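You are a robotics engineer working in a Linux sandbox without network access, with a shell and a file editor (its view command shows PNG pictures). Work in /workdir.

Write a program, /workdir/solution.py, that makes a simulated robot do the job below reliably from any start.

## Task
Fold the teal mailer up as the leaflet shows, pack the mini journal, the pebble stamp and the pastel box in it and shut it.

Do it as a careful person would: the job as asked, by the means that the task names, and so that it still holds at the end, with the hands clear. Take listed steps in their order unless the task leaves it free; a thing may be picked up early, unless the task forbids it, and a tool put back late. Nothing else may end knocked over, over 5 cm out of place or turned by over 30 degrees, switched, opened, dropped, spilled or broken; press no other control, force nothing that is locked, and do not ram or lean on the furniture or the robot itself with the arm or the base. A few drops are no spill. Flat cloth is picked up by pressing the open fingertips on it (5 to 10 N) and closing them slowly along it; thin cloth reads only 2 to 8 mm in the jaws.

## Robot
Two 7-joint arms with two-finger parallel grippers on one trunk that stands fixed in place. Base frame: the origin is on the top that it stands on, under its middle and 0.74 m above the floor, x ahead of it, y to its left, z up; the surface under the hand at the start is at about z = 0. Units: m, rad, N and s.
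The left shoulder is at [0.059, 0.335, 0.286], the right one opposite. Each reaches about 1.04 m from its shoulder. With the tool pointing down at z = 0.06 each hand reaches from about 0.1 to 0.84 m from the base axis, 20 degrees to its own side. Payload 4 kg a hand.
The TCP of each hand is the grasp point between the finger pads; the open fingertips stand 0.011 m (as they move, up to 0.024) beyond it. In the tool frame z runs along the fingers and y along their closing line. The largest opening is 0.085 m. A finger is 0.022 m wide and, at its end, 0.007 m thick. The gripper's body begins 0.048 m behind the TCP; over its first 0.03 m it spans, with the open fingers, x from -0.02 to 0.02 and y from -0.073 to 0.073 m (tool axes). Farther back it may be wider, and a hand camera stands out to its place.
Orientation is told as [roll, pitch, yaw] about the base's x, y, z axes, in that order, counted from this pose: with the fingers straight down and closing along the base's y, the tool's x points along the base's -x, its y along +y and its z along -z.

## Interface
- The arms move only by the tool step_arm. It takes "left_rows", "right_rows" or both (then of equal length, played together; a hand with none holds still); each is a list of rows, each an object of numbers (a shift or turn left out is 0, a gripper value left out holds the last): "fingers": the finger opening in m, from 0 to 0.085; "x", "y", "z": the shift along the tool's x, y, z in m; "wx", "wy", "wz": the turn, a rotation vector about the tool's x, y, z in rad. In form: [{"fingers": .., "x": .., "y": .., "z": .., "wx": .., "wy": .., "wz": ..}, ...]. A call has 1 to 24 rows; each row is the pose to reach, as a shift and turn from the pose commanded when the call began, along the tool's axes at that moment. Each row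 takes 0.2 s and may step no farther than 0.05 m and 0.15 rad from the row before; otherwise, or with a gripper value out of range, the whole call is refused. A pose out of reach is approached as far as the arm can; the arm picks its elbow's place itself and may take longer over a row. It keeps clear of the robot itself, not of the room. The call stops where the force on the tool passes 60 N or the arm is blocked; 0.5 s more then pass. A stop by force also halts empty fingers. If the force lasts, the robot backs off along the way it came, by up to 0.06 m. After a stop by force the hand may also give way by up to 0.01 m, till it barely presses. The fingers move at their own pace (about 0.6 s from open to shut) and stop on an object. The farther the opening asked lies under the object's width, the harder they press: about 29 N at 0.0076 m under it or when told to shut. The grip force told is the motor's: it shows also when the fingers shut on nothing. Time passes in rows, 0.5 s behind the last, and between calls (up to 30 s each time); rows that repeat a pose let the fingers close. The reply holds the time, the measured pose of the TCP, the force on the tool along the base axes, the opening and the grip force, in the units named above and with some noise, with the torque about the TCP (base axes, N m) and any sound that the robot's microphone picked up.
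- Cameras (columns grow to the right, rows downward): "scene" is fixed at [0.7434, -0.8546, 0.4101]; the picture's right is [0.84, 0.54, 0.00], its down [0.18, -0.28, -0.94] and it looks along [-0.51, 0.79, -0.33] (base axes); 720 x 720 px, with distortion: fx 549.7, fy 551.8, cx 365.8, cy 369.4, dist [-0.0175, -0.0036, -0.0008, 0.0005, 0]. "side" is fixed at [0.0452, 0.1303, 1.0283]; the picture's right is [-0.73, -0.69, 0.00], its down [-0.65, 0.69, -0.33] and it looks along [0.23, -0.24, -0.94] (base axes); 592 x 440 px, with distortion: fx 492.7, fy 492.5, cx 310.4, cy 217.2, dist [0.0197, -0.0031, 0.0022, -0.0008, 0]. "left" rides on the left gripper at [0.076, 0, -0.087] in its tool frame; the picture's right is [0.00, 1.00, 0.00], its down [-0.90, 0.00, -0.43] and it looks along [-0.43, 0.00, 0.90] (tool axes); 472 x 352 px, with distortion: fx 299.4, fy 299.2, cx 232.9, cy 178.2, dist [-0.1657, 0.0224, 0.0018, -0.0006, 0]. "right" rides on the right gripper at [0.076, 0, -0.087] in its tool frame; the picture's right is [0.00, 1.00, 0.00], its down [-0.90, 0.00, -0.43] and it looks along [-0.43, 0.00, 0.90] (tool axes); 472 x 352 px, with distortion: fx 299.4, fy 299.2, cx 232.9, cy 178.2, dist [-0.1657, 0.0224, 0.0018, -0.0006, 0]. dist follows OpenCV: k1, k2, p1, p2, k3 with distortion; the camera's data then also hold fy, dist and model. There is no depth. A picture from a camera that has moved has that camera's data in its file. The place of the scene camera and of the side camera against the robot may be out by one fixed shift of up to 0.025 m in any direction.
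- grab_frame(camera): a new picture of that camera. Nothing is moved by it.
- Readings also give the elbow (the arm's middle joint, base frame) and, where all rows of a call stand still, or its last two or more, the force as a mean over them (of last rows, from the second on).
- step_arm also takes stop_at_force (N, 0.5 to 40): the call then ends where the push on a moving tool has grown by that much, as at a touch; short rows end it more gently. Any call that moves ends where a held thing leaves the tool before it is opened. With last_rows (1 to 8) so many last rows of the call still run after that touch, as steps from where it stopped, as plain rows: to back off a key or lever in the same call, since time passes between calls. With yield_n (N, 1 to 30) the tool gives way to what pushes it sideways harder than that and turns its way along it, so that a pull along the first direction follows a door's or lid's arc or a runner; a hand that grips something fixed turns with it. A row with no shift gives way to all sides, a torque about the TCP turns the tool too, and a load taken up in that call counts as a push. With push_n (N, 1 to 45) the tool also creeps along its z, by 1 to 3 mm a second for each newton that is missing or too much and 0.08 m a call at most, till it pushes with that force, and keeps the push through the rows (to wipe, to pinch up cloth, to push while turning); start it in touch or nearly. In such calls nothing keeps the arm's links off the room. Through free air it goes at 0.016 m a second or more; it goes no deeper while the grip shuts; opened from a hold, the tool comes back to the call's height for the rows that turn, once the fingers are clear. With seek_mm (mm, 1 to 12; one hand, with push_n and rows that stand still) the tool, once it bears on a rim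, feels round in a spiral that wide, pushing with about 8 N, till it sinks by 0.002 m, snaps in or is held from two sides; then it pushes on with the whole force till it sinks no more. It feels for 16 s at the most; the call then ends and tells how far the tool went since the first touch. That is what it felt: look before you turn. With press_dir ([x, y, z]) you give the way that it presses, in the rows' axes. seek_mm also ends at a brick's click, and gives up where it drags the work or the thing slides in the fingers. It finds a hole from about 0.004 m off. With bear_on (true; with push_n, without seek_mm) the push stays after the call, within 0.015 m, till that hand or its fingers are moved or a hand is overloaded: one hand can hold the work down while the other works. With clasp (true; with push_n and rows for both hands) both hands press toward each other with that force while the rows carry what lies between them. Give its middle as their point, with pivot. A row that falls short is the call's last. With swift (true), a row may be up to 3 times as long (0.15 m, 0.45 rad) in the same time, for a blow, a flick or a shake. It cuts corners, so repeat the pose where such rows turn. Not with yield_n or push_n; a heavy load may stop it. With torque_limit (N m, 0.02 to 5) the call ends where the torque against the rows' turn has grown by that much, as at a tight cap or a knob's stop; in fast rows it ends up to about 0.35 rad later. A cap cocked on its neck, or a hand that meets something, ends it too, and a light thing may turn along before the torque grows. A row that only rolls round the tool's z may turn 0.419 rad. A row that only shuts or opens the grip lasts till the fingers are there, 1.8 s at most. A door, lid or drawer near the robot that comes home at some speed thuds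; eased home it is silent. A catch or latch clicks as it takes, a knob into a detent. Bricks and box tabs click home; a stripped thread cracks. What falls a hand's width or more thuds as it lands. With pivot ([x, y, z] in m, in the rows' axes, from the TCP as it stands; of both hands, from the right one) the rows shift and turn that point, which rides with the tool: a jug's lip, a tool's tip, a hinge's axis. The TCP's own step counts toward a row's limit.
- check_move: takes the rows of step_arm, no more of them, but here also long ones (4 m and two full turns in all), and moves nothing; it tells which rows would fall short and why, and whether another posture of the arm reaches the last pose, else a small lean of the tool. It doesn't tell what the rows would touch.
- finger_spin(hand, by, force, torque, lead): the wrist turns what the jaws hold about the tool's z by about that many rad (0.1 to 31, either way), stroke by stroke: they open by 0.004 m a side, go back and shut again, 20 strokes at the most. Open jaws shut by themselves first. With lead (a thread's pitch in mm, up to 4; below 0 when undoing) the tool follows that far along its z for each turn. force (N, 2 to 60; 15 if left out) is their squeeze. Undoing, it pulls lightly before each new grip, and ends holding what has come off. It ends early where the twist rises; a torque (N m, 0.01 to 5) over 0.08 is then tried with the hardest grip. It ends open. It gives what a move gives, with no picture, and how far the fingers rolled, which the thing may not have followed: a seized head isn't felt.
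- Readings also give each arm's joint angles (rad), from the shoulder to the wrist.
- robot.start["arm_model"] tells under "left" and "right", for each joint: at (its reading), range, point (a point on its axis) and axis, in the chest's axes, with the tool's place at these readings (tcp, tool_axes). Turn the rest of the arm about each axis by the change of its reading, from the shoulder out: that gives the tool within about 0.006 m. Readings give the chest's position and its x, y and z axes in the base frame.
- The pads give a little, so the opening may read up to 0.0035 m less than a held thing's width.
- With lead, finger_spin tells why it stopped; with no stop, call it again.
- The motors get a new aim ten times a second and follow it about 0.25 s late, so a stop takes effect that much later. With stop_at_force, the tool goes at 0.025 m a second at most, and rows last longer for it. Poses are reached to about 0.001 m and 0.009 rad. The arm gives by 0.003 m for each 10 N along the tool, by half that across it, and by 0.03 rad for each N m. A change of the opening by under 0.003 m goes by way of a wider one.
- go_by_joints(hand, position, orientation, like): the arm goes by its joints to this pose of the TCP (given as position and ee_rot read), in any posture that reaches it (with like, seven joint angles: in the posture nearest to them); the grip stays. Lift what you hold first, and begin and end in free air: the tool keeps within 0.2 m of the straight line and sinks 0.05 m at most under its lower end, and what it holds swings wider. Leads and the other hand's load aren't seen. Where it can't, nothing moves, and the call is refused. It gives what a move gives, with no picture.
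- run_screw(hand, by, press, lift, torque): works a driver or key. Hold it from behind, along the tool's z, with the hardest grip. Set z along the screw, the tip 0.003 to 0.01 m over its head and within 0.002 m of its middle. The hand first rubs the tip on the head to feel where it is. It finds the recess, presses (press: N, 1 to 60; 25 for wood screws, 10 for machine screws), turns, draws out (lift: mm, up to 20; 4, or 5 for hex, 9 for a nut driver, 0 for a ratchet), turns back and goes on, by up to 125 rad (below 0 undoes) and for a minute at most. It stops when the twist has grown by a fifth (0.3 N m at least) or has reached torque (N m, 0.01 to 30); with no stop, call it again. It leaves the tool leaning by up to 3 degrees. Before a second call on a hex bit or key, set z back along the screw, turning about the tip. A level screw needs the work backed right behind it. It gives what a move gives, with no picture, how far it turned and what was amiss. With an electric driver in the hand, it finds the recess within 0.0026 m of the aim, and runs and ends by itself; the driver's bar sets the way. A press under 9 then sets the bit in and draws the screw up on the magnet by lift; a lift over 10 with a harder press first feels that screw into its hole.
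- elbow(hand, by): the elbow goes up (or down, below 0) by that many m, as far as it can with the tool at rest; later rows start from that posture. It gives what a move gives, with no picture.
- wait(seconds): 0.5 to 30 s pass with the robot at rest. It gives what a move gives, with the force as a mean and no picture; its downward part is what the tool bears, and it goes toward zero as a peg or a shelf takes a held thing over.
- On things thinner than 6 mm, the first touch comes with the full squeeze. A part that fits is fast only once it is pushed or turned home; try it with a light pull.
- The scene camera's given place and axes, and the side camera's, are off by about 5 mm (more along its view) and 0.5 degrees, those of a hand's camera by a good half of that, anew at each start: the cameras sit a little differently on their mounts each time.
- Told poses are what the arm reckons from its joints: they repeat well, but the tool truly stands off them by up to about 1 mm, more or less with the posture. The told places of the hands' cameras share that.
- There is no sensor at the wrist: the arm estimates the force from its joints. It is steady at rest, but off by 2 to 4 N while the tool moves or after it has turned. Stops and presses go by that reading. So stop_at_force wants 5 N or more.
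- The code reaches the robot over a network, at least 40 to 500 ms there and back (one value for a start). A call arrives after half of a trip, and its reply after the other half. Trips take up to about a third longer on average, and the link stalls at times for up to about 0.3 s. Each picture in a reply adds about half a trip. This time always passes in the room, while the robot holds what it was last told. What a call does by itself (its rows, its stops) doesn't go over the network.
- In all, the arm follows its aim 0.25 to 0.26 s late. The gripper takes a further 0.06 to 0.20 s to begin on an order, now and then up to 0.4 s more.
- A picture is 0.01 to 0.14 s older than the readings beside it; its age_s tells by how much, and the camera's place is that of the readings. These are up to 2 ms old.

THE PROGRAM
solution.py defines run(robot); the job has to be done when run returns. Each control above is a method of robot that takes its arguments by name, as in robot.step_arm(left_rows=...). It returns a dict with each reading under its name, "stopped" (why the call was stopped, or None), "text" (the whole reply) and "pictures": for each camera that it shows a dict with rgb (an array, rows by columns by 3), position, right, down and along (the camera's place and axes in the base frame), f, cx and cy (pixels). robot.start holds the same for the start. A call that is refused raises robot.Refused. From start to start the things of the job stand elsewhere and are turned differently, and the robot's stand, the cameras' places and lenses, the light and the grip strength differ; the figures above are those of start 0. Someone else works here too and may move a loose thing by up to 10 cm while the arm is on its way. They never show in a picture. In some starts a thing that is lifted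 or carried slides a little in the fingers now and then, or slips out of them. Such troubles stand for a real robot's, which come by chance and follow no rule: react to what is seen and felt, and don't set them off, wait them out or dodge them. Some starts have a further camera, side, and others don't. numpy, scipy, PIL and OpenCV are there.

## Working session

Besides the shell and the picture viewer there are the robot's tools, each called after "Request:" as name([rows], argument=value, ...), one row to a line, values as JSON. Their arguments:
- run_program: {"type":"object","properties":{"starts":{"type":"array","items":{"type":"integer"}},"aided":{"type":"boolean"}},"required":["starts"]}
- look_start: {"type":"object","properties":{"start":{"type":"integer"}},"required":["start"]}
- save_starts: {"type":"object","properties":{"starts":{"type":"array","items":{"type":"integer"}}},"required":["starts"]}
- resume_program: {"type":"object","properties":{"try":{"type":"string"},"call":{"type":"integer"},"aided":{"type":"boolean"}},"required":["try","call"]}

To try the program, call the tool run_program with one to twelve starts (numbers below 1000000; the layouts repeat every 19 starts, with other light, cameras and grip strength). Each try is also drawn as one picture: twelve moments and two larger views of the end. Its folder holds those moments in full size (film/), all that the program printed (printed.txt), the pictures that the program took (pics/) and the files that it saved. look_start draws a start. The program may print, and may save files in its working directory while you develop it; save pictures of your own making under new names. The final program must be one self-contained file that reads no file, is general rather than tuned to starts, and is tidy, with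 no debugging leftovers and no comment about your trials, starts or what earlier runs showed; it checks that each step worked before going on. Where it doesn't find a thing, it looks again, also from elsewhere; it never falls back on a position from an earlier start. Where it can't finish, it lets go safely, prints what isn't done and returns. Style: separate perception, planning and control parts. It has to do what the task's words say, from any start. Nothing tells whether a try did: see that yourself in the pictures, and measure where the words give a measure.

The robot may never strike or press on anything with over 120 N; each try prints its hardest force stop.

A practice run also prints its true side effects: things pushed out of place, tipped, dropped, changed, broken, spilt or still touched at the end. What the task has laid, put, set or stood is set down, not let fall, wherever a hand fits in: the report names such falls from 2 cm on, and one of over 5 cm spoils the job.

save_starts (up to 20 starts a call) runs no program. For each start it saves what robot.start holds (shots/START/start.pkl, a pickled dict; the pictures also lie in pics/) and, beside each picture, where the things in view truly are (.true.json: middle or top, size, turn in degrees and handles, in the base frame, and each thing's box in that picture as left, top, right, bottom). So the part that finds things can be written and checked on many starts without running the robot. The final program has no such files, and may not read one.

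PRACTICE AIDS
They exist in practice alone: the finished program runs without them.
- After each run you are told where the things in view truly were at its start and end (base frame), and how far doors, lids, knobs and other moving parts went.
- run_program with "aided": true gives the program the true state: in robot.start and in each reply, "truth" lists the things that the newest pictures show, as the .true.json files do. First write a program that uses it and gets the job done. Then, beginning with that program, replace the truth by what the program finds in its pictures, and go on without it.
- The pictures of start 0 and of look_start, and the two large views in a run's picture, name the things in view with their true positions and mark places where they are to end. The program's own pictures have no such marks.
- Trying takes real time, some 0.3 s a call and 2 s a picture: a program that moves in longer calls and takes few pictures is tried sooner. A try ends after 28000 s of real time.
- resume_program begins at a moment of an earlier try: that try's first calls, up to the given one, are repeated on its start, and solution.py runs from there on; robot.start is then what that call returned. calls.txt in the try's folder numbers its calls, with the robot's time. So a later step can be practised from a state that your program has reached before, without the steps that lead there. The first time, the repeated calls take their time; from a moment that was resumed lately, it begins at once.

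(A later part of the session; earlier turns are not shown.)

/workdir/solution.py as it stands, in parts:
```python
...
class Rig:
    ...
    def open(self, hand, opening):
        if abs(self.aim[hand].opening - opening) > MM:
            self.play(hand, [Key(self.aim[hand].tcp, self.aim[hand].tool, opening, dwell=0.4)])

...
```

```bash
cd /workdir; cat src/g_hands.py src/h_eyes.py; cat dev/mass.py
```

```text
# ======================================================================
# Control: moving the two hands past each other
# ======================================================================

class Hands:
    """Brings the hands to the beginnings of their strokes without touching anything."""

    def __init__(self, rig, planner, world):
        self.rig, self.planner, self.world = rig, planner, world
        self.holding = None

    def hold(self, move):
        self.holding = replace(move, keys=[k.placed(self.world.mailer.place) for k in move.keys])
        self.rig.play(move.hand, self.holding.keys)

    def work(self, hand, keys):
        """Make a stroke. If it breaks off, the hand leaves along it, so as not to catch on the card."""
        try:
            if self.rig.play(hand, keys):
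                raise Setback(f"the {hand} hand met something on its way")
        except Setback:
            with contextlib.suppress(Setback):
                if self.holding:
                    self.rig.play(self.holding.hand, self.holding.keys[-1:])
                self.rig.play(hand, way_out(keys, self.rig.aim[hand]))
            raise

    def release(self):
        """Open round a thing that has been set down, and draw the fingers off it."""
        hand, self.rig.loaded = self.rig.loaded, None
        tcp, tool = self.rig.pose(hand)
        opening = min(self.rig.opening(hand) + 0.007, WIDE_OPEN * MM)
        self.rig.play(hand, [Key(tcp, tool, opening, dwell=0.8), Key(tcp + 0.025 * Z, tool, opening, SLOW * MM),
                             Key(tcp + 0.12 * Z, tool, opening)])

    def let_go(self):
        if self.holding:
            move, self.holding = self.holding, None
            self.rig.play(move.hand, [replace(move.keys[1], pace=SLOW * MM, dwell=0.4), move.keys[0]])

    def back_off(self):
        """Let go of whatever the hands touch and lift them clear, the holding hand last."""
        if self.rig.loaded and self.rig.opening(self.rig.loaded) > self.rig.aim[self.rig.loaded].opening + 0.005:
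            with contextlib.suppress(Setback):
                self.rig.shift(self.rig.loaded, (0.02 - self.rig.pose(self.rig.loaded)[0][2]) * Z, pace=0.004, feel=True)
                self.release()
        self.rig.loaded = None
        for hand in sorted(HANDS, key=lambda hand: bool(self.holding and self.holding.hand == hand)):
            with contextlib.suppress(Setback):
                if self.holding and self.holding.hand == hand:
                    self.let_go()
                tcp, tool = self.rig.pose(hand)
                if norm(self.world.mailer.points() - tcp).min() < 0.06 or tcp[2] < 0.1:
                    if self.rig.opening(hand) > self.rig.aim[hand].opening + 0.002:
                        self.rig.open(hand, min(self.rig.opening(hand) + 0.012, WIDE_OPEN * MM))
                    self.rig.shift(hand, 0.05 * (Z - tool[:, 2]))

    def parking_postures(self, hand):
        """Postures in which an arm is drawn in and high above the table."""
        arm = self.rig.arms[hand]
        outward = np.sign(arm.shoulder[1])
        ways = np.array([heading(outward * angle) for angle in (0, 35, 70, -30, 105, -60)])
        joints, balls, room = arm.postures(arm.shoulder * [1, 1, 0] + 0.35 * ways + 0.36 * Z,
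                                           np.array([upright(way) for way in ways]), np.zeros(1))
        return joints[np.minimum(room + 0.02, self.planner.clearance(hand, balls)) > AMPLE]

    def park(self, hand, away_from, wanted=0.06):
        """Take an arm out of the way of the other one, whose coming postures are given as balls."""
        def gaps(postures):
            return np.minimum(gap_between_arms(self.rig.arms[hand].balls(postures), away_from).min(1), wanted)

        now, postures = self.rig.joints(hand), self.parking_postures(hand)
        if gaps(now[None])[0] < wanted:
            for joints in postures[np.argsort(0.002 * norm(postures - now) - gaps(postures))][:3]:
                with contextlib.suppress(Setback):
                    return self.bring({hand: joints})
            raise Setback(f"no way to park the {hand} hand")

    def withdraw(self):
        """Take both hands clear of the work."""
        self.back_off()
        for hand in HANDS:
            with contextlib.suppress(Setback):
                for joints in self.parking_postures(hand)[:1]:
                    self.bring({hand: joints})

    def bring(self, goals):
        """Move hands to postures, one after the other, parking one where it is in the way."""
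        legs = list(goals.items())
        orders = [legs, legs[::-1]][:len(legs)]
        for postures in itertools.zip_longest(*(self.parking_postures(other(hand)) for hand in goals)):
            for hand, joints in zip(goals, postures):
                if joints is not None:
                    orders.append([(other(hand), joints)] + sorted(legs, key=lambda leg: leg[0] != hand))
        card, now = self.world.mailer.points(), {hand: self.rig.joints(hand) for hand in HANDS}
        least_gap = min(AMPLE, self.planner.gap(goals)) if len(goals) == 2 else AMPLE
        for order in orders:
            at, moves = dict(now), []
            for hand, goal in order:
                if self.planner.gap(at | {hand: goal}) < least_gap:
                    break
                route = self.planner.route(hand, at[hand], goal, at[other(hand)], card)
                if route is None:
                    break
                at[hand] = goal
                moves += [(hand, joints) for joints in route]
            else:
                for hand, joints in moves:
                    if self.holding and self.holding.hand == hand:
                        self.let_go()
                        return self.bring(goals)
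                    self.rig.open(hand, 0.0)
                    self.rig.swing(hand, joints)
                return
        raise Setback("no free way for the hands")



# ======================================================================
# Control: looking
# ======================================================================

SURVEY_HEIGHT = 0.36
NEARBY = (0.13, 0.13, 0.7)
TELLING_AREA = 0.0008


@dataclass
class World:
    """What is known: the mailer as last seen, the angles that the finished steps leave, and the room."""
    mailer: Mailer = None
    room: Room = None
    expected: dict = field(default_factory=dict)


class Eyes:
    """Takes pictures, from other places where that is needed, and keeps the world up to date."""

    def __init__(self, rig, planner, hands, world):
        self.rig, self.planner, self.hands, self.world = rig, planner, hands, world
        self.fixed = [camera for camera in rig.robot.start["pictures"] if camera not in HANDS]
        self.mounts = {camera: np.zeros(6) for camera in (*self.fixed, *HANDS)}

    def look(self, *cameras):
        """Views from the named cameras, or from all."""
        shape = np.vstack([arm.outward_shape(self.rig.joints(hand), self.rig.opening(hand))
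                           for hand, arm in self.rig.arms.items()])
        views = [View(name, self.rig.picture(name), self.mounts[name], shape) for name in cameras or self.mounts]
        if self.rig.loaded:
            for view in views:
                view.overlook(np.append(self.rig.pose(self.rig.loaded)[0] - 0.015 * Z, 0.058))
        return views

    def look_at(self, point, distance, earlier=(), hands=HANDS):
        """A hand's view of a point, steep and unlike the earlier views; none if no hand gets there."""
        options = []
        for hand in hands:
            postures, slants = self.planner.viewpoints(hand, point, distance, self.world.mailer.points())
            for joints, slant in zip(postures, slants):
                across = self.rig.arms[hand].forward(joints)[1][:, 1]
                novelty = min([norm(across - view.axes[0]) for view in earlier if view.camera == hand], default=1)
                cost = slant / 15 + norm((joints - self.rig.joints(hand)) * JOINT_WEIGHTS) - 3 * novelty
                options.append((cost, hand, joints))
        for _, hand, joints in sorted(options, key=lambda option: option[0])[:4]:
            with contextlib.suppress(Setback):
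                self.hands.park(other(hand), self.rig.arms[hand].balls(joints)[None], 0.12)
                self.hands.bring({hand: joints})
                self.rig.open(hand, WIDE_OPEN * MM)
                return self.look(hand)
        return []

    def survey(self):
        """Find the flat mailer, calibrate the cameras on it and map the table."""
        views = self.look()
        for hand in HANDS:
            with contextlib.suppress(Setback):
                self.rig.shift(hand, max(0.0, SURVEY_HEIGHT - self.rig.pose(hand)[0][2]) * Z)
        views += self.look(*HANDS)
        self.calibrate(views)
        self.map_room(views, find_board(views, self.world.mailer.middle(), 0.65))
        for _ in range(3):
            close = self.look(*self.fixed)
            for hand, distance in itertools.product(HANDS, (0.48, 0.32, 0.45, 0.32)):
                close += self.look_at(self.world.mailer.middle(), distance, close, [hand])
            close += self.look(*self.fixed)
            views += close
            if self.calibrate(close):
                break
        else:
            raise GiveUp("the flat mailer wasn't found")
        self.map_room(views, self.world.room.board)
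        around = []
        for bearing in (90, 145, 215, 270):
            around += self.look_at(self.world.mailer.middle() + 0.38 * self.world.room.axes @ heading(bearing), 0.5)
        board = find_board(around[:2] + self.look(*self.fixed), self.world.mailer.middle(), 0.65)
        self.map_room(views + around, board)

    def calibrate(self, views):
        """Fit the flat mailer and the camera mounts together. Tells whether all views agree with the result."""
        for mount in self.mounts.values():
            mount[:] = 0
        mailer = Mailer(np.array([0.35, 0.0, 0.0]), {}).searched(views, (0.45, 0.7, np.pi))
        self.world.mailer = mailer = mailer.fitted(views, {}, self.mounts).fitted(views, {}, self.mounts)
        card, something_else = np.transpose([mailer.coverage([view]) for view in views])
        return card.sum() > 0.2 and np.all(something_else < 0.05 * card + 0.001)

    def map_room(self, views, board):
        self.world.room = self.planner.room = Room(views, self.world.mailer, board)

    def refit(self, views, folds, changed=()):
        """Fit the mailer anew, searching nearby if it has been moved. Tells whether it is seen well."""
        guess = replace(self.world.mailer, folds=self.world.mailer.folds | folds)
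        expected = self.world.expected | folds
        for search in (False, True):
            mailer = guess.searched(views, NEARBY) if search else guess
            if changed or search:
                mailer = mailer.fitted(views, expected)
            for crease in changed:
                mailer = mailer.with_best_angle(views, crease)
            mailer = mailer.fitted(views, expected | {crease: mailer.folds[crease] for crease in changed})
            if mailer.shows_in(views):
                self.world.mailer = mailer
                return True
        return False

    def track(self, folds=None, changed=()):
        """Measure the mailer, at need from elsewhere. Gives the views that showed it."""
        views = self.look()
        for attempt in range(4):
            if self.refit(views, folds or {}, changed if attempt < 2 else list(self.world.expected) + list(changed)):
                return views
            self.hands.let_go()
            views = views[-5:] + self.look_at(self.world.mailer.middle(), 0.42, views) + self.look(*self.fixed)
        raise Setback("the mailer doesn't show as it should")

    def shows_fold(self, step):
        """Whether the crease that a step works on stands where the step should leave it."""
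        crease, angle = next(iter(step.leaves.items()))
        views = self.track(step.leaves, [crease])
        mailer, least = self.world.mailer, angle - step.shortfall
        before = {name: self.world.expected.get(name, 0) for name in step.leaves}
        unfolded = replace(mailer, folds=mailer.folds | {crease: min(before[crease], angle - 45)})
        if mailer.folds[crease] >= least and mailer.agreement(views) > unfolded.agreement(views) + TELLING_AREA:
            return True
        for _ in range(2):
            views += self.look_at(mailer.middle(), 0.42, views)
        views += self.look(*self.fixed)
        self.refit(views, step.leaves, list(step.leaves))
        if self.world.mailer.folds[crease] >= least:
            return True
        self.refit(views, before, list(before))
        return False

    def find(self, thing, centres, radius):
        """The place of a thing, looked for round each of the centres in turn."""
        for centre in centres:
            views = self.look_at(centre * [1, 1, 0], 0.4)
            place = find_thing(thing, views + self.look(*self.fixed), centre, radius, self.level_at)
            if place is not None:
                return place
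        raise Setback(f"the {thing.name} doesn't show")

    def slip_in_hand(self, thing, tilt):
        """How far (mm, along the mailer's X) a thing held over the mailer sits off its place in the fingers."""
        axes, yaws = frame_of(self.world.mailer.place)[1], self.world.mailer.place[2] + np.array([-1, 1]) * np.pi / 2
        foot = self.rig.pose(self.rig.loaded)[0] - axes @ gripping(thing, tilt, 0).tcp
        place, score = best_match(thing, self.look(self.rig.loaded), foot, 0.025, yaws, 2, foot[2] + thing.height * MM)
        return (place - foot)[:2] @ axes[:2, 0] / MM if score > 0.25 else 0.0

    def level_at(self, place):
        return CARD * MM if lies_inside(self.world.mailer.relative(place)) else self.world.room.level_at(place)


"""endless QUICK trials; dumps states of failures to tmp/fail"""
__name__='x'
exec(open('/workdir/dev/synth.py').read()); cv2.setNumThreads(1); os.makedirs('/workdir/tmp/fail',exist_ok=True)
B=Hands.bring; LAST=[None]
def bring(s,goals):
    try: return B(s,goals)
    except Setback: LAST[0]=(goals,{h:s.rig.joints(h) for h in HANDS}); raise
Hands.bring=bring
for rep in range(int(sys.argv[1])):
    for n in map(int,sys.argv[2:]) if sys.argv[2:] else range(19):
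        R=trial(n)
        if R.folds.get('lid')!=90: pickle.dump((n,LAST[0],R.place,R.folds,R.tag,R.things and {t.name:x for t,x in R.things.items()}),open('/workdir/tmp/fail/%d_%d.pkl'%(n,time.time()%1e5),'wb'))
```

```bash
cd /workdir; cat src/i_job.py; cat tmp/mass.txt | cut -c1-200
```

```text
# ======================================================================
# Control: the job
# ======================================================================

WORKABLE = 0.008
ATTEMPTS = 5
MOVED = 0.02


class Job:
    def __init__(self, robot):
        self.rig, self.world = Rig(robot), World()
        self.planner = Planner(self.rig.arms, None)
        self.hands = Hands(self.rig, self.planner, self.world)
        self.eyes = Eyes(self.rig, self.planner, self.hands, self.world)
        self.last_seen, self.packed, self.begun = {}, {}, None

    def persist(self, action, *arguments):
        for attempt in range(ATTEMPTS):
            try:
                return action(*arguments)
            except Setback as setback:
                print(f"Attempt {attempt + 1} failed: {setback}")
                self.hands.back_off()
        raise GiveUp("too many failed attempts")

    def rate(self, step):
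        """The margin and the moves of a step where the mailer lies."""
        return self.planner.rate(step, self.world.expected, self.world.mailer.place[None], exact=True)[0]

    def placed(self, keys):
        return [k.placed(self.world.mailer.place) for k in keys]

    def moved_from(self, place):
        return norm((self.world.mailer.place - place) * [1, 1, 0.15]) > MOVED

    def check_unmoved(self, planned):
        if self.moved_from(planned):
            raise Setback("the mailer isn't where it was")

    def approach(self, *moves):
        """Bring hands to the beginnings of their moves and measure the mailer once more from there."""
        planned, goals = self.world.mailer.place, {move.hand: move.joints for move in moves}
        self.hands.bring(goals)
        if not self.eyes.refit(self.eyes.look(), {}):
            self.eyes.track()
            self.check_unmoved(planned)
            self.hands.bring(goals)
        self.check_unmoved(planned)

    def slide_for(self, steps):
        """Slide the mailer to where the coming steps can be made."""
        folds, place = self.world.expected, self.world.mailer.place
        things = [at for thing, at in self.last_seen.items() if thing not in self.packed]
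        if self.world.room.board is not None and len(self.packed) < len(CONTENTS):
            things += list(to_world(self.world.room.board, np.outer([-0.1, 0, 0.1], Y)))
        goals = self.planner.good_places(steps, folds, place, np.reshape(things, (-1, 3))) if handles(folds) else []
        plan = next(filter(None, (self.planner.slide(folds, place, goal) for goal in goals[:3] + goals[3::4])), None)
        if plan is None:
            return
        move, path, balls = plan
        drag = [replace(move.keys[-1], dwell=0).placed(at) for at in path]
        self.hands.park(other(move.hand), balls)
        self.approach(move)
        self.rig.play(move.hand, self.placed(move.keys))
        for first in range(1, len(path), 6):
            self.rig.play(move.hand, drag[first:first + 6])
            self.world.mailer.place = path[first:first + 6][-1]
            if norm(self.rig.give(move.hand)) > 0.01:
                break
        self.rig.play(move.hand, self.placed(drop_handle(move.keys)))
        self.eyes.track()

    def stroke(self, steps):
        """Make the stroke of the first of the steps."""
        step = steps[0]
        margin, holder, worker = self.rate(step)
        if margin < WORKABLE:
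            self.slide_for(steps)
            margin, holder, worker = self.rate(step)
        if margin < -0.004:
            raise Setback(f"no room to {step.name}")
        if holder:
            self.approach(holder, worker)
            held_at = self.world.mailer.place
            self.hands.hold(holder)
            self.eyes.refit(self.eyes.look(), {})
            self.check_unmoved(held_at)
        else:
            self.hands.park(other(worker.hand), self.planner.rehearse(replace(worker, keys=self.placed(worker.keys)))[1])
            self.approach(worker)
        self.begun = step
        self.hands.work(worker.hand, self.placed(worker.keys))
        self.hands.let_go()
        self.begun = None

    def fold(self, steps):
        """Make the first of the steps and check it. A stroke that broke off may have done its work."""
        step = steps[0]
        if not (self.begun is step and self.eyes.shows_fold(step)):
            self.stroke(steps)
            if not self.eyes.shows_fold(step):
                raise Setback(f"couldn't {step.name}")
        self.world.expected |= step.leaves

    def fold_up(self):
        steps = folding_steps()
        if self.rate(steps[0])[0] < min(WORKABLE, self.rate(steps[1])[0]):
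            steps[:2] = steps[1::-1]
        for number in range(len(steps)):
            self.persist(self.fold, steps[number:])

    def plan_packing(self, thing, y, grips):
        """The first of the grips from which the thing can be carried into the mailer, with the keys for that."""
        mailer = self.world.mailer
        goal = np.append(to_world(mailer.place, np.array([[ENTRY_X, y, 0]]) * MM)[0, :2], mailer.place[2])
        for hand, tilt, place, joints in grips:
            elbow_room = norm((mailer.points() - place)[:, :2]).min()
            if elbow_room > 0.75 * HAND_ROOM and self.rate(packing_step(thing, y, hand, tilt))[0] > 0:
                carry = self.planner.carry(hand, thing, tilt, place, goal, mailer.points())
                keys = (carry or []) + self.placed(put_in(thing, tilt, (PACKING_X, y)))
                margin, balls = self.planner.rehearse(Move(hand, keys, joints))
                if carry and margin > 0:
                    return (hand, tilt, place, joints), carry, balls
        return None

    def take(self, thing, place, y):
        """Grip a thing. Gives the hand's tilt and the keys that carry the thing over the mailer."""
        grips = self.planner.grips(thing, place)
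        plan = self.plan_packing(thing, y, grips)
        if grips and not plan:
            self.slide_for([packing_step(thing, y, *grips[0][:2]), shutting_step()])
            plan = self.plan_packing(thing, y, grips)
        if not plan:
            raise Setback(f"no way to bring the {thing.name} into the mailer")
        (hand, tilt, planned, joints), _, balls = plan
        self.hands.park(other(hand), balls)
        self.hands.bring({hand: joints})
        self.rig.open(hand, WIDE_OPEN * MM)

        self.eyes.refit(self.eyes.look(), {})
        place = find_thing(thing, self.eyes.look(hand), planned, 0.03, self.eyes.level_at)
        if place is None:
            raise Setback(f"the {thing.name} isn't where it was")
        place[2] = planned[2] + wrap(2 * (place[2] - planned[2]) + np.pi) / 2
        plan = self.plan_packing(thing, y, [(hand, tilt, place, joints)])
        if not plan:
            raise Setback(f"no way to bring the {thing.name} into the mailer")
        self.hands.work(hand, [k.placed(place) for k in pick_up(thing, tilt, self.eyes.level_at(place) / MM)])
        self.rig.loaded = hand
        return tilt, plan[1]

    def lower(self, thing, tilt, y):
        """Lower a thing that is held over the mailer. Tells whether it got down inside."""
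        hand, planned = self.rig.loaded, self.world.mailer.place
        for _ in range(2):
            self.eyes.refit(self.eyes.look(), {})
            if self.moved_from(planned):
                break
            keys = self.placed(put_in(thing, tilt, (PACKING_X - self.eyes.slip_in_hand(thing, tilt), y)))
            self.rig.play(hand, keys)
            if self.rig.pose(hand)[0][2] < gripping(thing, tilt, WALL / 2).tcp[2]:
                return True
            self.rig.play(hand, keys[1::-1])
        return False

    def fetch(self, thing, place, y):
        """Bring a thing into the mailer, minding that it stays in the hand; if it doesn't go in, take it back."""
        tilt, carry = self.take(thing, place, y)
        hand = self.rig.loaded
        try:
            for part in (carry[:1], carry[1:], []):
                if abs(self.rig.opening(hand) / MM - thing.width) > 6:
                    raise Setback(f"the {thing.name} isn't in the hand")
                self.rig.play(hand, part)
            if not self.lower(thing, tilt, y):
                self.rig.play(hand, carry[::-1])
                raise Setback(f"the {thing.name} doesn't go into the mailer")
        finally:
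            self.last_seen[thing] = self.rig.pose(hand)[0]
        self.hands.release()

    def check_inside(self, thing):
        self.eyes.track()
        place = self.world.mailer.relative(self.eyes.find(thing, [self.world.mailer.place] * 2, 0.12))
        if not lies_inside(place):
            raise Setback(f"the {thing.name} isn't in the mailer")
        self.packed[thing] = place

    def pack(self, thing, side):
        """Put a thing into the mailer, push it to its side if it has one, and check both."""
        room, middle = self.world.room, self.world.mailer.middle()
        centres = [at for at in (self.last_seen.get(thing), room.board) if at is not None]
        centres += [middle + 0.3 * room.axes @ heading(bearing) for bearing in (90, 180, 270)]
        if thing not in self.packed:
            place = self.last_seen[thing] = self.eyes.find(thing, centres, 0.27)
            if not lies_inside(self.world.mailer.relative(place)):
                self.fetch(thing, place, set_down_y(self.packed, side))
        self.check_inside(thing)
        for held in (False, True, True):
            if side and not lies_aside(thing, self.packed[thing], side):
                try:
                    self.stroke([pushing_step(thing, self.packed[thing], side, held)])
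                except Setback as setback:
                    print(f"The push failed: {setback}")
                    self.hands.back_off()
                self.check_inside(thing)

    def pack_all(self):
        for thing, side in zip(CONTENTS, (1, -1, 0)):
            self.persist(self.pack, thing, side)

    def shut(self):
        self.persist(self.fold, [shutting_step()])


def run(robot):
    job = Job(robot)
    parts = [("find the mailer", job.eyes.survey), ("fold it up", job.fold_up), ("pack it", job.pack_all),
             ("shut it", job.shut)]
    try:
        while parts:
            parts[0][1]()
            del parts[0]
        print("The mailer is folded, packed and shut.")
    except (GiveUp, Setback, robot.Refused) as trouble:
        print(f"Stopped ({trouble}). Not done: {', '.join(name for name, _ in parts)}.")
    if job.world.room:
        job.hands.withdraw()
```

```bash
cd /workdir; sleep 240; cat tmp/mass.txt | cut -c1-200; cat dev/synth.py; cat dev/rec.py
```

```text
0 survey 167s [0. 0. 0.](27 L11).(27 L5)......[0.04 21]............[0.08 -6]...PPP.<The mailer is folded, packed and shut.> sim 1275s cpu 67s {}
1 survey 164s [0. 0. 0.](24 L31).(10 L4).[0.00 0]<Attempt 1 failed: no room to raise the back wall>[0.14 21]<Attempt 2 failed: no room to raise the back wall>[0.10 5].[0.00 0]<Attempt 1 failed: no roo
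2 survey 141s [0. 0. 0.](29 L5).(-2 L16)[0.14 -44](28 L11).......[0.15 63]...........[0.09 -40].[0.10 30]..PPP.<The mailer is folded, packed and shut.> sim 1390s cpu 73s {}
"""whole job with a kinematic robot and drawn pictures"""
exec(open('/workdir/dev/off.py').read())
import os; QUICK=os.environ.get('QUICK'); FIND=find_thing
ROOMS=pickle.load(open('/workdir/dev/rooms.pkl','rb')); RAYS={}
class Synth(FakeRobot):
    def __init__(s,n,side=True,push=None):
        FakeRobot.__init__(s,n); r=s.room=ROOMS[n]; s.place=r['place'].copy(); s.folds={}; s.things={t:[r['things'][t.name].copy(),.006] for t in CONTENTS}
        if push is not None: s.place+=push
        s.cams=s.start['pictures']; s.held={}; s.sliding=False; s.watch=Synth.see; s.worst={}; s.tag=''
        if not side: del s.cams['side']
        o,R=frame_of(r['leaf']); f=R[:,1]*np.sign(R[:,1]@r['ax'][:,0]); s.leaf=cKDTree([o+a*R[:,0]+(y0+(-.055-y0)*t)*f+.265*t*Z for a in np.linspace(-.21,.21,30) for t in np.linspace(0,1,25) for y0 in(.096,-.096)])
        s.end=max((to_world(r['board'],BOARD.corners())@r['ax'])[:,1])+.1
    def see(s,kind):
        B={h:s.arms[h].balls(s.q[h]) for h in HANDS}; o,R=frame_of(s.room['leaf'])
        def note(k,v):
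            if v<s.worst.get(k,(9,))[0]: s.worst[k]=(v,'%s/%s/%.0f'%(s.tag,kind,s.t))
        note('arms',gap_between_arms(B['left'][None],B['right'][None])[0,0])
        for h in HANDS:
            b=B[h]; note('leaf',(s.leaf.query(b)[0]-ARM_RADII).min())
            note('wall',(b@s.room['ax'][:,0]-s.room['front']+.8-ARM_RADII).min()); note('stand',min((distance_to_rod(b,*r)-ARM_RADII).min() for r in STAND))
            if kind=='swing': note('card',(cKDTree(to_world(s.place,card_points(s.folds))).query(b)[0]-ARM_RADII).min())
            p,T=s.cmd[h]; hp=np.array([*(p+.02*T[:,2])[:2],np.arctan2(T[1,1],T[0,1])]); z=(p+.02*T[:,2])[2]
            def rel(pl): return (pl-hp)@frame_of(hp)[1]
            def absol(r): return hp+frame_of(hp)[1]@r
            if h in s.held:
                t,r,dz=s.held[h]
                if t=='box':
                    if s.g[h]>.004: del s.held[h]
                    else: s.place=absol(r); s.carry_along()
                elif s.g[h]>t.width*MM:
                    del s.held[h]; q=Mailer(s.place,{}).relative(s.things[t][0]); s.things[t][1]=.003
                    s.things[t].append(q); s.carry_along()
                else: s.things[t]=[absol(r),z+dz]
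            elif s.sliding and s.g[h]<.001 and z<.04: s.held[h]=('box',rel(s.place),0)
            else:
                for t,x in s.things.items():
                    if norm(x[0][:2]-hp[:2])<.008 and z<.025 and t.width-16<s.g[h]/MM<t.width: s.held[h]=(t,rel(x[0]),x[1]-z)
    def carry_along(s):
        for x in s.things.values():
            if len(x)>2: x[0]=s.place+frame_of(s.place)[1]@x[2]
    def reply(s,*a):
        r=FakeRobot.reply(s,*a); r['left_force']=r['right_force']=[0,0,0]
        for h,(t,_,_) in s.held.items(): r[h+'_gripper_width']=.003 if t=='box' else t.width*MM
        return r
    def grab_frame(s,camera):
        p=dict(s.cams[camera]); H,W=p['rgb'].shape[:2]; s.t+=.3
        if camera in HANDS:
            tcp,T=s.cmd[camera]; c,n=polar(1,25.5); p.update(position=tcp+T@HAND_CAMERA,right=T[:,1],down=T@[-c,0,-n],along=T@[-n,0,c])
        v=View.__new__(View); v.position=np.array(p['position']); v.axes=np.array([p[k] for k in('right','down','along')]); v.mount=np.zeros(6); v.focal=np.array([p['f'],p['fy']]); v.centre=np.array([p['cx'],p['cy']]); v.distortion=np.array(p['dist'],float)
        k=(camera,p['f'])
        if k not in RAYS: g=np.dstack(np.meshgrid(np.arange(.5,W,2),np.arange(.5,H,2))); u=cv2.undistortPoints(((g-v.centre)/v.focal).reshape(-1,1,2),np.eye(3),v.distortion)[:,0]; RAYS[k]=np.c_[u,np.ones(len(u))].reshape(H//2,W//2,3)
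        ax=s.room['ax']; d=RAYS[k]@v.axes@ax; q=v.position@ax+d*(v.position[2]/np.maximum(-d[...,2:],.02)); im=np.empty(q.shape,np.uint8); im[:]=(180,150,125)
        im[(q[...,0]<s.room['front'])&(q[...,1]<s.end)]=PINE; im[(q[...,0]<s.room['front']-.8)|(d[...,2]>-.1)]=(205,195,182); im=cv2.resize(im,(W,H))
        def poly(P,col):
            P=np.vstack([np.linspace(a,b,8)[:-1] for a,b in zip(P,np.roll(P,-1,0))])
            if (v.in_camera(P)[:,2]>.01).all(): cv2.fillPoly(im,[np.int32(v.project(P)*16)],[int(x) for x in col],cv2.LINE_8,4)
        o,R=frame_of(s.room['leaf']); f=R[:,1]*np.sign(R[:,1]@ax[:,0]); poly(np.array([o+a*.21*R[:,0]+y*f+z*Z for a,y,z in((1,.095,0),(-1,.095,0),(-1,-.06,.265),(1,-.06,.265))]),(225,220,210))
        poly(to_world(s.room['board'],BOARD.corners())+.006*Z,WALNUT)
        for name,(A,sh) in panel_frames(s.folds).items():
            P=to_world(s.place,panel_corners(name)@A.T+sh); nn=frame_of(s.place)[1]@A[:,2]; poly(P+.0015*nn*np.sign(nn@(v.position-P[0])),(65,145,145))
        for t,x in s.things.items():
            for a,b,w,l,col in((0,0,t.width,t.length,t.colour),*t.patches): poly(to_world(x[0],Thing('',w,l,0,0).corners()+np.array([a,b,t.height])*MM)+x[1]*Z,col)
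        p['rgb']=cv2.GaussianBlur(im,(0,0),.7); return {'pictures':{camera:p},'stopped':None,'text':''}
def trial(n,side=True,push=None):
    R=Synth(n,side,push); t=time.time(); log=[]; global Job,print; J0=Job
    class J(J0):
        def __init__(s,r):
            J0.__init__(s,r); R.job=s; f=s.eyes.shows_fold
            def g(step): R.folds|=step.leaves; s.rig.heard+='click click'; return f(step)
            s.eyes.shows_fold=g
            if QUICK:
                def refit(*a): s.world.mailer=Mailer(R.place.copy(),{c:R.folds.get(c,0) for c in CREASES},0); return True
                sv=s.eyes.survey; fn='/workdir/tmp/room%d.pkl'%n
                def survey():
                    if not os.path.exists(fn): sv(); pickle.dump((s.world.room.__dict__,R.q),open(fn,'wb'))
                    d,R.q=pickle.load(open(fn,'rb')); room=Room.__new__(Room); room.__dict__=d; s.world.room=s.planner.room=room; refit()
                    R.cmd={h:R.arms[h].forward(R.q[h])[:2] for h in HANDS}; s.rig.note(R.reply()); [s.rig.take_aim_from_reading(h) for h in HANDS]
                    s.eyes.refit=refit; s.eyes.slip_in_hand=lambda *a:0; s.eyes.look=lambda *a:[]; globals()['TELLING_AREA']=-1; globals()['find_thing']=lambda t,*a:R.things[t][0].copy()
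                s.eyes.survey=survey; globals()['find_thing']=FIND
        def fold(s,steps):
            R.tag=steps[0].name
            if not log: log.append('survey %.0fs %s'%(R.t,perr(s.world.mailer.place,R.place)))
            J0.fold(s,steps); log.append('.')
        def stroke(s,steps):
            J0.stroke(s,steps)
            for t,x in R.things.items():
                if steps[0].name=='push the %s aside'%t.name: x[2][1]=np.sign(x[2][1])*(76-t.width/2)*MM; R.carry_along()
        def rate(s,step):
            m=J0.rate(s,step)
            if step.in_line and m[1] and log: log.append('(%d L%d)'%(m[0]*1000,abs(m[1].keys[-1].tcp[1]-m[2].keys[0].tcp[1])*1000))
            return m
        def pack(s,*a): R.tag='pack'; J0.pack(s,*a); log.append('P')
        def slide_for(s,*a):
            p=R.place.copy(); R.sliding=True
            try: J0.slide_for(s,*a)
            finally: R.sliding=False; log.append('[%.2f %d]'%(norm((R.place-p)[:2]),np.degrees(wrap(R.place[2]-p[2]))))
    Job=J; import builtins; print=lambda *a:log.append('<%s>'%' '.join(map(str,a)))
    try: run(R)
    finally: Job=J0; print=builtins.print; print(n,''.join(log),'sim %.0fs cpu %.0fs'%(R.t,time.time()-t),{k:(round(v*1000),g) for k,(v,g) in R.worst.items() if v<.005},flush=True)
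    return R
if __name__=='__main__':
    cv2.setNumThreads(1)
    for n in map(int,sys.argv[1:]): trial(n%19,n<19)

# ---- dev only: record, compare with the truth
class Rec:
    f = None; k = 0; tag = 'survey'; batch = 0
    @classmethod
    def new(c, tag):
        if c.f: c.f.close()
        c.tag = tag; c.f = open('rec%02d.pkl' % c.k, 'wb'); c.k += 1
def perr(a, b): d = a - b; return np.r_[(frame_of(b)[1].T @ (d * [1, 1, 0]))[:2] * 1000, np.degrees(wrap(d[2]))].round(1)
class Rig(Rig):
    def __init__(s, robot):
        super().__init__(Counter(robot)); s.T = Truth(s); s.aided = bool(robot.start.get('truth')); Rec.new('survey'); pickle.dump({k: s.robot.start[k] for k in ('arm_model', 'chest position')}, Rec.f)
    def picture(s, camera):
        r = s.robot.grab_frame(camera=camera); s.T.take(r); p = r['pictures'][camera]; w = s.job.world
        pickle.dump(dict(tag=Rec.tag, batch=Rec.batch, call=s.robot.n, camera=camera, pic={k: v for k, v in p.items() if k != 'rgb'}, jpg=cv2.imencode('.jpg', np.ascontiguousarray(p['rgb']), [cv2.IMWRITE_JPEG_QUALITY, 88, cv2.IMWRITE_JPEG_SAMPLING_FACTOR, cv2.IMWRITE_JPEG_SAMPLING_FACTOR_444])[1],
            q={h: s.joints(h) for h in HANDS}, w={h: s.opening(h) for h in HANDS}, place=s.T.place, folds=dict(s.T.folds), fresh=set(s.T.fresh), loaded=s.loaded, expected=dict(w.expected), belief=w.mailer and (w.mailer.place, w.mailer.folds), mount=s.job.eyes.mounts[camera].copy(), things={k: v for k, v in s.T.things.items() if not k.startswith('teal')}), Rec.f); Rec.f.flush()
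        return p
    def play(s, hand, keys):
        part = []; out = False
        for i, k in enumerate(keys):
            part.append(replace(k, mark=None))
            if k.mark in MARKS or k.push or i == len(keys) - 1:
                s.heard = ''
                try: out = super().play(hand, part)
                finally:
                    ex = extra(s.heard.replace('time:', '\ntime:')); part = []; s.heard = ''
                    if k.mark in MARKS or ex or k.push or k.feel:
                        R = frame_of(s.job.world.mailer.place)[1] if s.job.world.mailer else np.eye(3); g = (R.T @ s.give(hand) * 1000).round().astype(int)
                        if k.push: print('   %s%.0f/%d' % ('P' if k.dwell else 'H', norm(s.force(hand)), g[2]), *(['-%.0f' % (norm(k.tcp - s.aim[hand].tcp) * 1000)] if k.dwell else []), *ex)
                        else: print('   .%s' % (k.mark or ''), 'give', g, 'w%.0f' % (s.opening(hand) * 1000), *(['z%.0f' % (s.pose(hand)[0][2] * 1000)] if k.feel else []), *ex)
                if out: break
        return out
MARKS = ('in', 'lift', 'shut')
class Hands(Hands):
    def release(s):
        if s.rig.aided: JOB.eyes.look(s.rig.loaded); print('    ', JOB.items())
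        super().release()
class Eyes(Eyes):
    def look(s, *c): Rec.batch += 1; s.rig.T.fresh = set() if not c else s.rig.T.fresh; return super().look(*c)
    def look_at(s, *a): v = super().look_at(*a); Rec.tag != 'survey' and print('   L' if v else '   NOVIEW'); return v
    def compare(s, tag):
        T = s.rig.T; m = s.world.mailer
        if not s.rig.aided:
            moved = norm((m.place - T.oldp) * [1, 1, .1]) > .005; T.oldp = m.place if moved else T.oldp
            return print('  ', tag, 'd%.1f' % (m.doubt * 1000), '|', 'BOX %.0f %.0f %.1f' % (*m.place[:2] * 1000, np.degrees(m.place[2])) if moved else '')
        print('  ', tag, perr(m.place, T.place), 'd%.1f' % (m.doubt * 1000), *['%s:%.0f/%.0f' % (short(k), m.folds[k], v) for k, v in T.folds.items() if k in T.fresh and abs(m.folds.get(k, 0) - v) > 10], '|', T.news())
    def refit(s, views, folds, changed=()):
        ok = super().refit(views, folds, changed); c = s.world.mailer.coverage(views); s.compare('fit%s %.2f' % ('' if ok else ' BAD', c[1] / (c[0] + 1e-9))); return ok
    def calibrate(s, views):
        ok = super().calibrate(views); print('calibrate', ok, len(views), s.rig.aided and perr(s.world.mailer.place, s.rig.T.place), {k[:2]: (v * 1000).round(1) for k, v in s.mounts.items()}); return ok
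    def shows_fold(s, step):
        ok = super().shows_fold(step); c, a = next(iter(step.leaves.items())); T = s.rig.T
        print('   VERDICT', ok, '%.0f' % s.world.mailer.folds[c], 'true', T.folds.get(c))
        if c in T.fresh and ok != (T.folds.get(c, 0) >= a - step.shortfall): print('   MISMATCH')
        return ok
_find_thing = find_thing
def find_thing(thing, views, *a):
    p = _find_thing(thing, views, *a); x = JOB.rig.T.things.get(thing.name if thing is not BOARD else 'narrow walnut board'); e = p
    if x and p is not None: e = perr(p, np.array([*x['centre'][:2], np.radians(x['yaw'])])); e[2] = (e[2] + 90) % 180 - 90
    print('   find', thing.name, [v.camera for v in views], '%.2f' % find_thing.score, e); return p
class Job(Job):
    def __init__(s, robot):
        global JOB
        JOB = s; robot = Counter(robot); robot.start['pictures'] = robot.start['pictures'] if 'scene' in robot.start['pictures'] else {'scene': 0}; super().__init__(robot); s.rig.job = s
    def head(s, tag): Rec.new(tag); print('## %s  call %d t%.0f real %.0f' % (tag, s.rig.robot.n, s.rig.reading['time'], time.time() - T0))
    def items(s):
        T = s.rig.T; out = []
        for t in CONTENTS:
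            x = T.things.get(t.name)
            if x: e = perr(np.array([*x['centre'][:2], np.radians(x['yaw'])]), T.place); out.append('%s %.0f %.0f z%.0f yaw%.0f tilt%s' % (t.name[:3], e[0], e[1], x['foot_top_z'][0] * 1000, e[2] % 180 - 90, x.get('tilt')))
        return '; '.join(out)
    def fold(s, steps):
        s.head(steps[0].name); super().fold(steps)
    def rate(s, step):
        m = super().rate(step); print('   margin %.0f' % (m[0] * 1000), m[2] and m[2].hand)
        if step.in_line and m[1]: print('   lever%.0f' % (abs(m[1].keys[-1].tcp[1] - m[2].keys[0].tcp[1]) * 1000))
        return m
    def slide_for(s, steps):
        p = s.world.mailer.place; print('   SLIDE from', p); super().slide_for(steps); print('   SLID to', s.world.mailer.place, 't%.0f' % s.rig.reading['time'])
    def pack(s, thing, side):
        s.head('pack ' + thing.name)
        try: super().pack(thing, side)
        finally: print('    ', s.items())
_run = run
def run(robot):
    try: _run(robot); JOB.head('end'); JOB.eyes.look('scene'); JOB.rig.aided and print(JOB.rig.T.news(), JOB.items())
    except Exception: print(traceback.format_exc()[-900:])
```

```bash
cd /workdir; dev/mk dev/rec.py; python3 -c "import ast;ast.parse(open('solution.py').read())"; wc -l solution.py; cp -r src tmp/src_v3; cat tmp/mass.txt | cut -c1-600
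```

```text
2325 solution.py
0 survey 167s [0. 0. 0.](27 L11).(27 L5)......[0.04 21]............[0.08 -6]...PPP.<The mailer is folded, packed and shut.> sim 1275s cpu 67s {}
1 survey 164s [0. 0. 0.](24 L31).(10 L4).[0.00 0]<Attempt 1 failed: no room to raise the back wall>[0.14 21]<Attempt 2 failed: no room to raise the back wall>[0.10 5].[0.00 0]<Attempt 1 failed: no room to crease the back wall>[0.00 0]<Attempt 2 failed: no room to crease the back wall>[0.00 0]<Attempt 3 failed: no room to crease the back wall>[0.00 0]<Attempt 4 failed: no room to crease the back wall>[0.00 0]<Attempt 5 failed: no room to crease the back wall><Stopped (too many failed attempts). Not done: fold it up, pack it, shut it.> sim 341s cpu 86s {}
2 survey 141s [0. 0. 0.](29 L5).(-2 L16)[0.14 -44](28 L11).......[0.15 63]...........[0.09 -40].[0.10 30]..PPP.<The mailer is folded, packed and shut.> sim 1390s cpu 73s {}
```

Request:
run_program(starts=[290,310,319,342,363,383,403,426,446,466,486,506], aided=true)

```text
start 290: the program ran to its end; ended at 1668 s after 915 calls; force stops 0; side effects: none; picture: runs/028_start290/film.png
truly, at the start (base frame, m): teal mailer middle [0.287, -0.229, 0.002], turned 89.0 degrees; mini journal middle [0.205, 0.297, 0.015], turned 39.0 degrees; teal mailer inside top [0.283, -0.229, 0.003], turned 89.0 degrees; pebble stamp middle [0.267, 0.211, 0.016], turned 30.0 degrees; pastel box middle [0.319, 0.128, 0.015], turned 38.0 degrees; teal mailer front wall middle [0.375, -0.231, 0.002], turned to 0.0 degrees (shut 90.0, open 0.0); teal mailer left front ear middle [0.371, -0.351, 0.002], turned to -0.0 degrees (shut 90.0, open 0.0); teal mailer right front ear middle [0.377, -0.111, 0.002], turned to -0.0 degrees (shut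 90.0, open 0.0); teal mailer left outer wall middle [0.284, -0.359, 0.002], turned to -0.0 degrees (shut 90.0, open 0.0); teal mailer left wall top middle [0.283, -0.394, 0.002], turned to 0.0 degrees (shut 90.0, open 0.0); teal mailer right outer wall middle [0.29, -0.099, 0.002], turned to -0.0 degrees (shut 90.0, open 0.0); teal mailer left inner wall middle [0.282, -0.428, 0.002], turned to 0.0 degrees (shut 90.0, open 0.0); teal mailer right wall top middle [0.291, -0.064, 0.002], turned to 0.0 degrees (shut 90.0, open 0.0); teal mailer back wall middle [0.199, -0.227, 0.002], turned to -0.0 degrees (shut 90.0, open 0.0); narrow walnut board middle [0.26, 0.218, 0.003], turned 35.0 degrees; teal mailer left back ear middle [0.198, -0.347, 0.002], turned to 0.0 degrees (shut 90.0, open 0.0)
truly, at the end (base frame, m): teal mailer middle [0.317, -0.296, 0.002], turned 79.0 degrees; teal mailer lid middle [0.316, -0.296, 0.062], turned to 91.2 degrees (shut 90.0, open 0.0); teal mailer left wall top middle [0.299, -0.39, 0.065], turned to 87.3 degrees (shut 90.0, open 0.0); teal mailer front wall middle [0.373, -0.307, 0.033], turned to 89.1 degrees (shut 90.0, open 0.0); teal mailer right wall top middle [0.334, -0.202, 0.064], turned to 92.2 degrees (shut 90.0, open 0.0); teal mailer tuck flap middle [0.37, -0.306, 0.032], turned to 88.4 degrees (shut 90.0, open 0.0); teal mailer left front ear middle [0.33, -0.395, 0.032], turned to 89.5 degrees (shut 90.0, open 0.0); teal mailer left inner wall middle [0.3, -0.386, 0.034], turned to 92.0 degrees (shut 90.0, open 0.0); teal mailer right lid wing middle [0.332, -0.211, 0.039], turned to 90.5 degrees (shut 90.0, open 0.0); teal mailer left outer wall middle [0.298, -0.393, 0.033], turned to 89.6 degrees (shut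 90.0, open 0.0); teal mailer right inner wall middle [0.334, -0.206, 0.033], turned to 87.1 degrees (shut 90.0, open 0.0); teal mailer right outer wall middle [0.335, -0.199, 0.033], turned to 89.6 degrees (shut 90.0, open 0.0); teal mailer back wall middle [0.262, -0.286, 0.033], turned to 91.2 degrees (shut 90.0, open 0.0); narrow walnut board middle [0.26, 0.218, 0.003], turned 35.0 degrees
truly, parts that move: teal mailer front wall turns from 90 (shut) to 0 (open) degrees: 0 at the start, 0 to 161.3 on the way, 89.1 at the end; teal mailer left front ear turns from 90 (shut) to 0 (open) degrees: -0 at the start, -74.1 to 151.3 on the way, 89.5 at the end; teal mailer right front ear turns from 90 (shut) to 0 (open) degrees: -0 at the start, -74.1 to 154.5 on the way, 89.5 at the end; teal mailer left outer wall turns from 90 (shut) to 0 (open) degrees: -0 at the start, -0.1 to 90.9 on the way, 89.6 at the end; teal mailer left wall top turns from 90 (shut) to 0 (open) degrees: 0 at the start, -1 to 89.9 on the way, 87.3 at the end; teal mailer right outer wall turns from 90 (shut) to 0 (open) degrees: -0 at the start, -0.2 to 90.6 on the way, 89.6 at the end; teal mailer left inner wall turns from 90 (shut) to 0 (open) degrees: 0 at the start, -0.3 to 109.7 on the way, 92 at the end; teal mailer right wall top turns from 90 (shut) to 0 (open) degrees: 0 at the start, -1.4 to 98.1 on the way, 92.2 at the end

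start 310: the program ran to its end; ended at 1136 s after 577 calls; force stops 5, the hardest at 60 N; side effects: none; picture: runs/028_start310/film.png
truly, at the start (base frame, m): teal mailer middle [0.212, -0.277, 0.002], turned -27.0 degrees; mini journal middle [0.529, -0.32, 0.015], turned -8.0 degrees; teal mailer inside top [0.214, -0.273, 0.003], turned -27.0 degrees; pebble stamp middle [0.508, -0.424, 0.016], turned -17.0 degrees; pastel box middle [0.484, -0.519, 0.015], turned -9.0 degrees; leaflet middle [0.461, 0.083, 0.133], turned -46.0 degrees; teal mailer tuck flap middle [0.33, -0.048, 0.002], turned to -0.0 degrees (shut 90.0, open 0.0); teal mailer lid middle [0.292, -0.122, 0.002], turned to -0.0 degrees (shut 90.0, open 0.0); teal mailer right lid wing middle [0.391, -0.172, 0.002], turned to 0.0 degrees (shut 90.0, open 0.0); teal mailer left lid wing middle [0.195, -0.071, 0.002], turned to 0.0 degrees (shut 90.0, open 0.0); teal mailer back wall middle [0.253, -0.199, 0.002], turned to -0.0 degrees (shut 90.0, open 0.0); teal mailer right back ear middle [0.359, -0.255, 0.002], turned to 0.0 degrees (shut 90.0, open 0.0); teal mailer left back ear middle [0.146, -0.145, 0.002], turned to 0.0 degrees (shut 90.0, open 0.0); teal mailer right outer wall middle [0.328, -0.337, 0.002], turned to -0.0 degrees (shut 90.0, open 0.0); narrow walnut board middle [0.509, -0.414, 0.003], turned -12.0 degrees; teal mailer right wall top middle [0.359, -0.353, 0.002], turned to 0.0 degrees (shut 90.0, open 0.0)
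truly, at the end (base frame, m): teal mailer middle [0.272, -0.425, 0.002], turned 50.0 degrees; mini journal middle [0.578, -0.346, 0.015], turned -19.0 degrees; teal mailer inside top [0.269, -0.422, 0.003], turned 50.0 degrees; pebble stamp middle [0.539, -0.445, 0.016], turned -28.0 degrees; pastel box middle [0.496, -0.533, 0.015], turned -21.0 degrees; leaflet middle [0.461, 0.083, 0.133], turned -46.0 degrees; teal mailer tuck flap middle [0.16, -0.332, 0.151], turned to -11.2 degrees (shut 90.0, open 0.0); teal mailer right lid wing middle [0.251, -0.267, 0.073], turned to 24.9 degrees (shut 90.0, open 0.0); teal mailer right front ear middle [0.357, -0.372, 0.032], turned to 89.7 degrees (shut 90.0, open 0.0); teal mailer right wall top middle [0.377, -0.298, 0.002], turned to 0.2 degrees (shut 90.0, open 0.0); teal mailer right inner wall middle [0.399, -0.271, 0.002], turned to 0.1 degrees (shut 90.0, open 0.0); teal mailer right outer wall middle [0.355, -0.325, 0.002], turned to 0.2 degrees (shut 90.0, open 0.0); teal mailer front wall middle [0.315, -0.461, 0.033], turned to 90.0 degrees (shut 90.0, open 0.0); teal mailer lid middle [0.174, -0.344, 0.071], turned to 66.9 degrees (shut 90.0, open 0.0); teal mailer right back ear middle [0.282, -0.278, 0.008], turned to -0.8 degrees (shut 90.0, open 0.0); narrow walnut board middle [0.541, -0.436, 0.003], turned -23.0 degrees
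truly, parts that move: teal mailer tuck flap turns from 90 (shut) to 0 (open) degrees: -0 at the start, -25.8 to 61.4 on the way, -11.2 at the end; teal mailer lid turns from 90 (shut) to 0 (open) degrees: -0 at the start, -1.8 to 128.9 on the way, 66.9 at the end; teal mailer right lid wing turns from 90 (shut) to 0 (open) degrees: 0 at the start, -1.1 to 24.9 on the way, 24.9 at the end; teal mailer left lid wing turns from 90 (shut) to 0 (open) degrees: 0 at the start, -0.7 to 1 on the way, -0.6 at the end; teal mailer back wall turns from 90 (shut) to 0 (open) degrees: -0 at the start, -0.1 to 95 on the way, 13.6 at the end; teal mailer right back ear turns from 90 (shut) to 0 (open) degrees: 0 at the start, -0.9 to 0.3 on the way, -0.8 at the end; teal mailer left back ear turns from 90 (shut) to 0 (open) degrees: 0 at the start, 0 to 0.3 on the way, 0.1 at the end; teal mailer right outer wall turns from 90 (shut) to 0 (open) degrees: -0 at the start, -0.1 to 0.8 on the way, 0.2 at the end

start 319: the program ran to its end; ended at 1309 s after 665 calls; force stops 0; side effects: none; picture: runs/028_start319/film.png
truly, at the start (base frame, m): teal mailer middle [0.383, 0.242, 0.002], turned 62.0 degrees; mini journal middle [0.384, 0.523, 0.015], turned -121.0 degrees; teal mailer inside top [0.38, 0.243, 0.003], turned 62.0 degrees; pebble stamp middle [0.297, 0.583, 0.016], turned -130.0 degrees; pastel box middle [0.219, 0.643, 0.015], turned -122.0 degrees; teal mailer left front ear middle [0.404, 0.095, 0.002], turned to -0.0 degrees (shut 90.0, open 0.0); teal mailer left inner wall middle [0.29, 0.066, 0.002], turned to 0.0 degrees (shut 90.0, open 0.0); teal mailer left wall top middle [0.306, 0.096, 0.002], turned to 0.0 degrees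 (shut 90.0, open 0.0); teal mailer left outer wall middle [0.322, 0.127, 0.002], turned to -0.0 degrees (shut 90.0, open 0.0); narrow walnut board middle [0.306, 0.579, 0.003], turned -125.0 degrees; teal mailer front wall middle [0.461, 0.201, 0.002], turned to 0.0 degrees (shut 90.0, open 0.0); teal mailer left back ear middle [0.25, 0.176, 0.002], turned to 0.0 degrees (shut 90.0, open 0.0); teal mailer right inner wall middle [0.476, 0.418, 0.002], turned to 0.0 degrees (shut 90.0, open 0.0); teal mailer right wall top middle [0.46, 0.387, 0.002], turned to 0.0 degrees (shut 90.0, open 0.0); teal mailer right back ear middle [0.363, 0.388, 0.002], turned to 0.0 degrees (shut 90.0, open 0.0); teal mailer right lid wing middle [0.28, 0.421, 0.002], turned to 0.0 degrees (shut 90.0, open 0.0)
truly, at the end (base frame, m): teal mailer middle [0.385, 0.17, 0.002], turned 104.0 degrees; mini journal middle [0.384, 0.523, 0.015], turned -121.0 degrees; teal mailer inside top [0.381, 0.169, 0.003], turned 104.0 degrees; pebble stamp middle [0.297, 0.583, 0.016], turned -130.0 degrees; pastel box middle [0.219, 0.643, 0.015], turned -122.0 degrees; teal mailer right lid wing middle [0.266, 0.254, 0.106], turned to 0.9 degrees (shut 90.0, open 0.0); teal mailer tuck flap middle [0.246, 0.136, 0.173], turned to 16.4 degrees (shut 90.0, open 0.0); teal mailer lid middle [0.292, 0.147, 0.106], turned to -38.1 degrees (shut 90.0, open 0.0); teal mailer right front ear middle [0.394, 0.268, 0.032], turned to 92.9 degrees (shut 90.0, open 0.0); teal mailer right back ear middle [0.331, 0.254, 0.033], turned to 90.1 degrees (shut 90.0, open 0.0); teal mailer front wall middle [0.44, 0.183, 0.033], turned to 90.1 degrees (shut 90.0, open 0.0); teal mailer right wall top middle [0.346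, 0.33, 0.002], turned to 0.8 degrees (shut 90.0, open 0.0); teal mailer right outer wall middle [0.354, 0.296, 0.002], turned to 0.3 degrees (shut 90.0, open 0.0); teal mailer right inner wall middle [0.338, 0.363, 0.003], turned to -0.0 degrees (shut 90.0, open 0.0); teal mailer back wall middle [0.329, 0.156, 0.033], turned to 87.0 degrees (shut 90.0, open 0.0); teal mailer left inner wall middle [0.411, 0.065, 0.067], turned to 69.2 degrees (shut 90.0, open 0.0)
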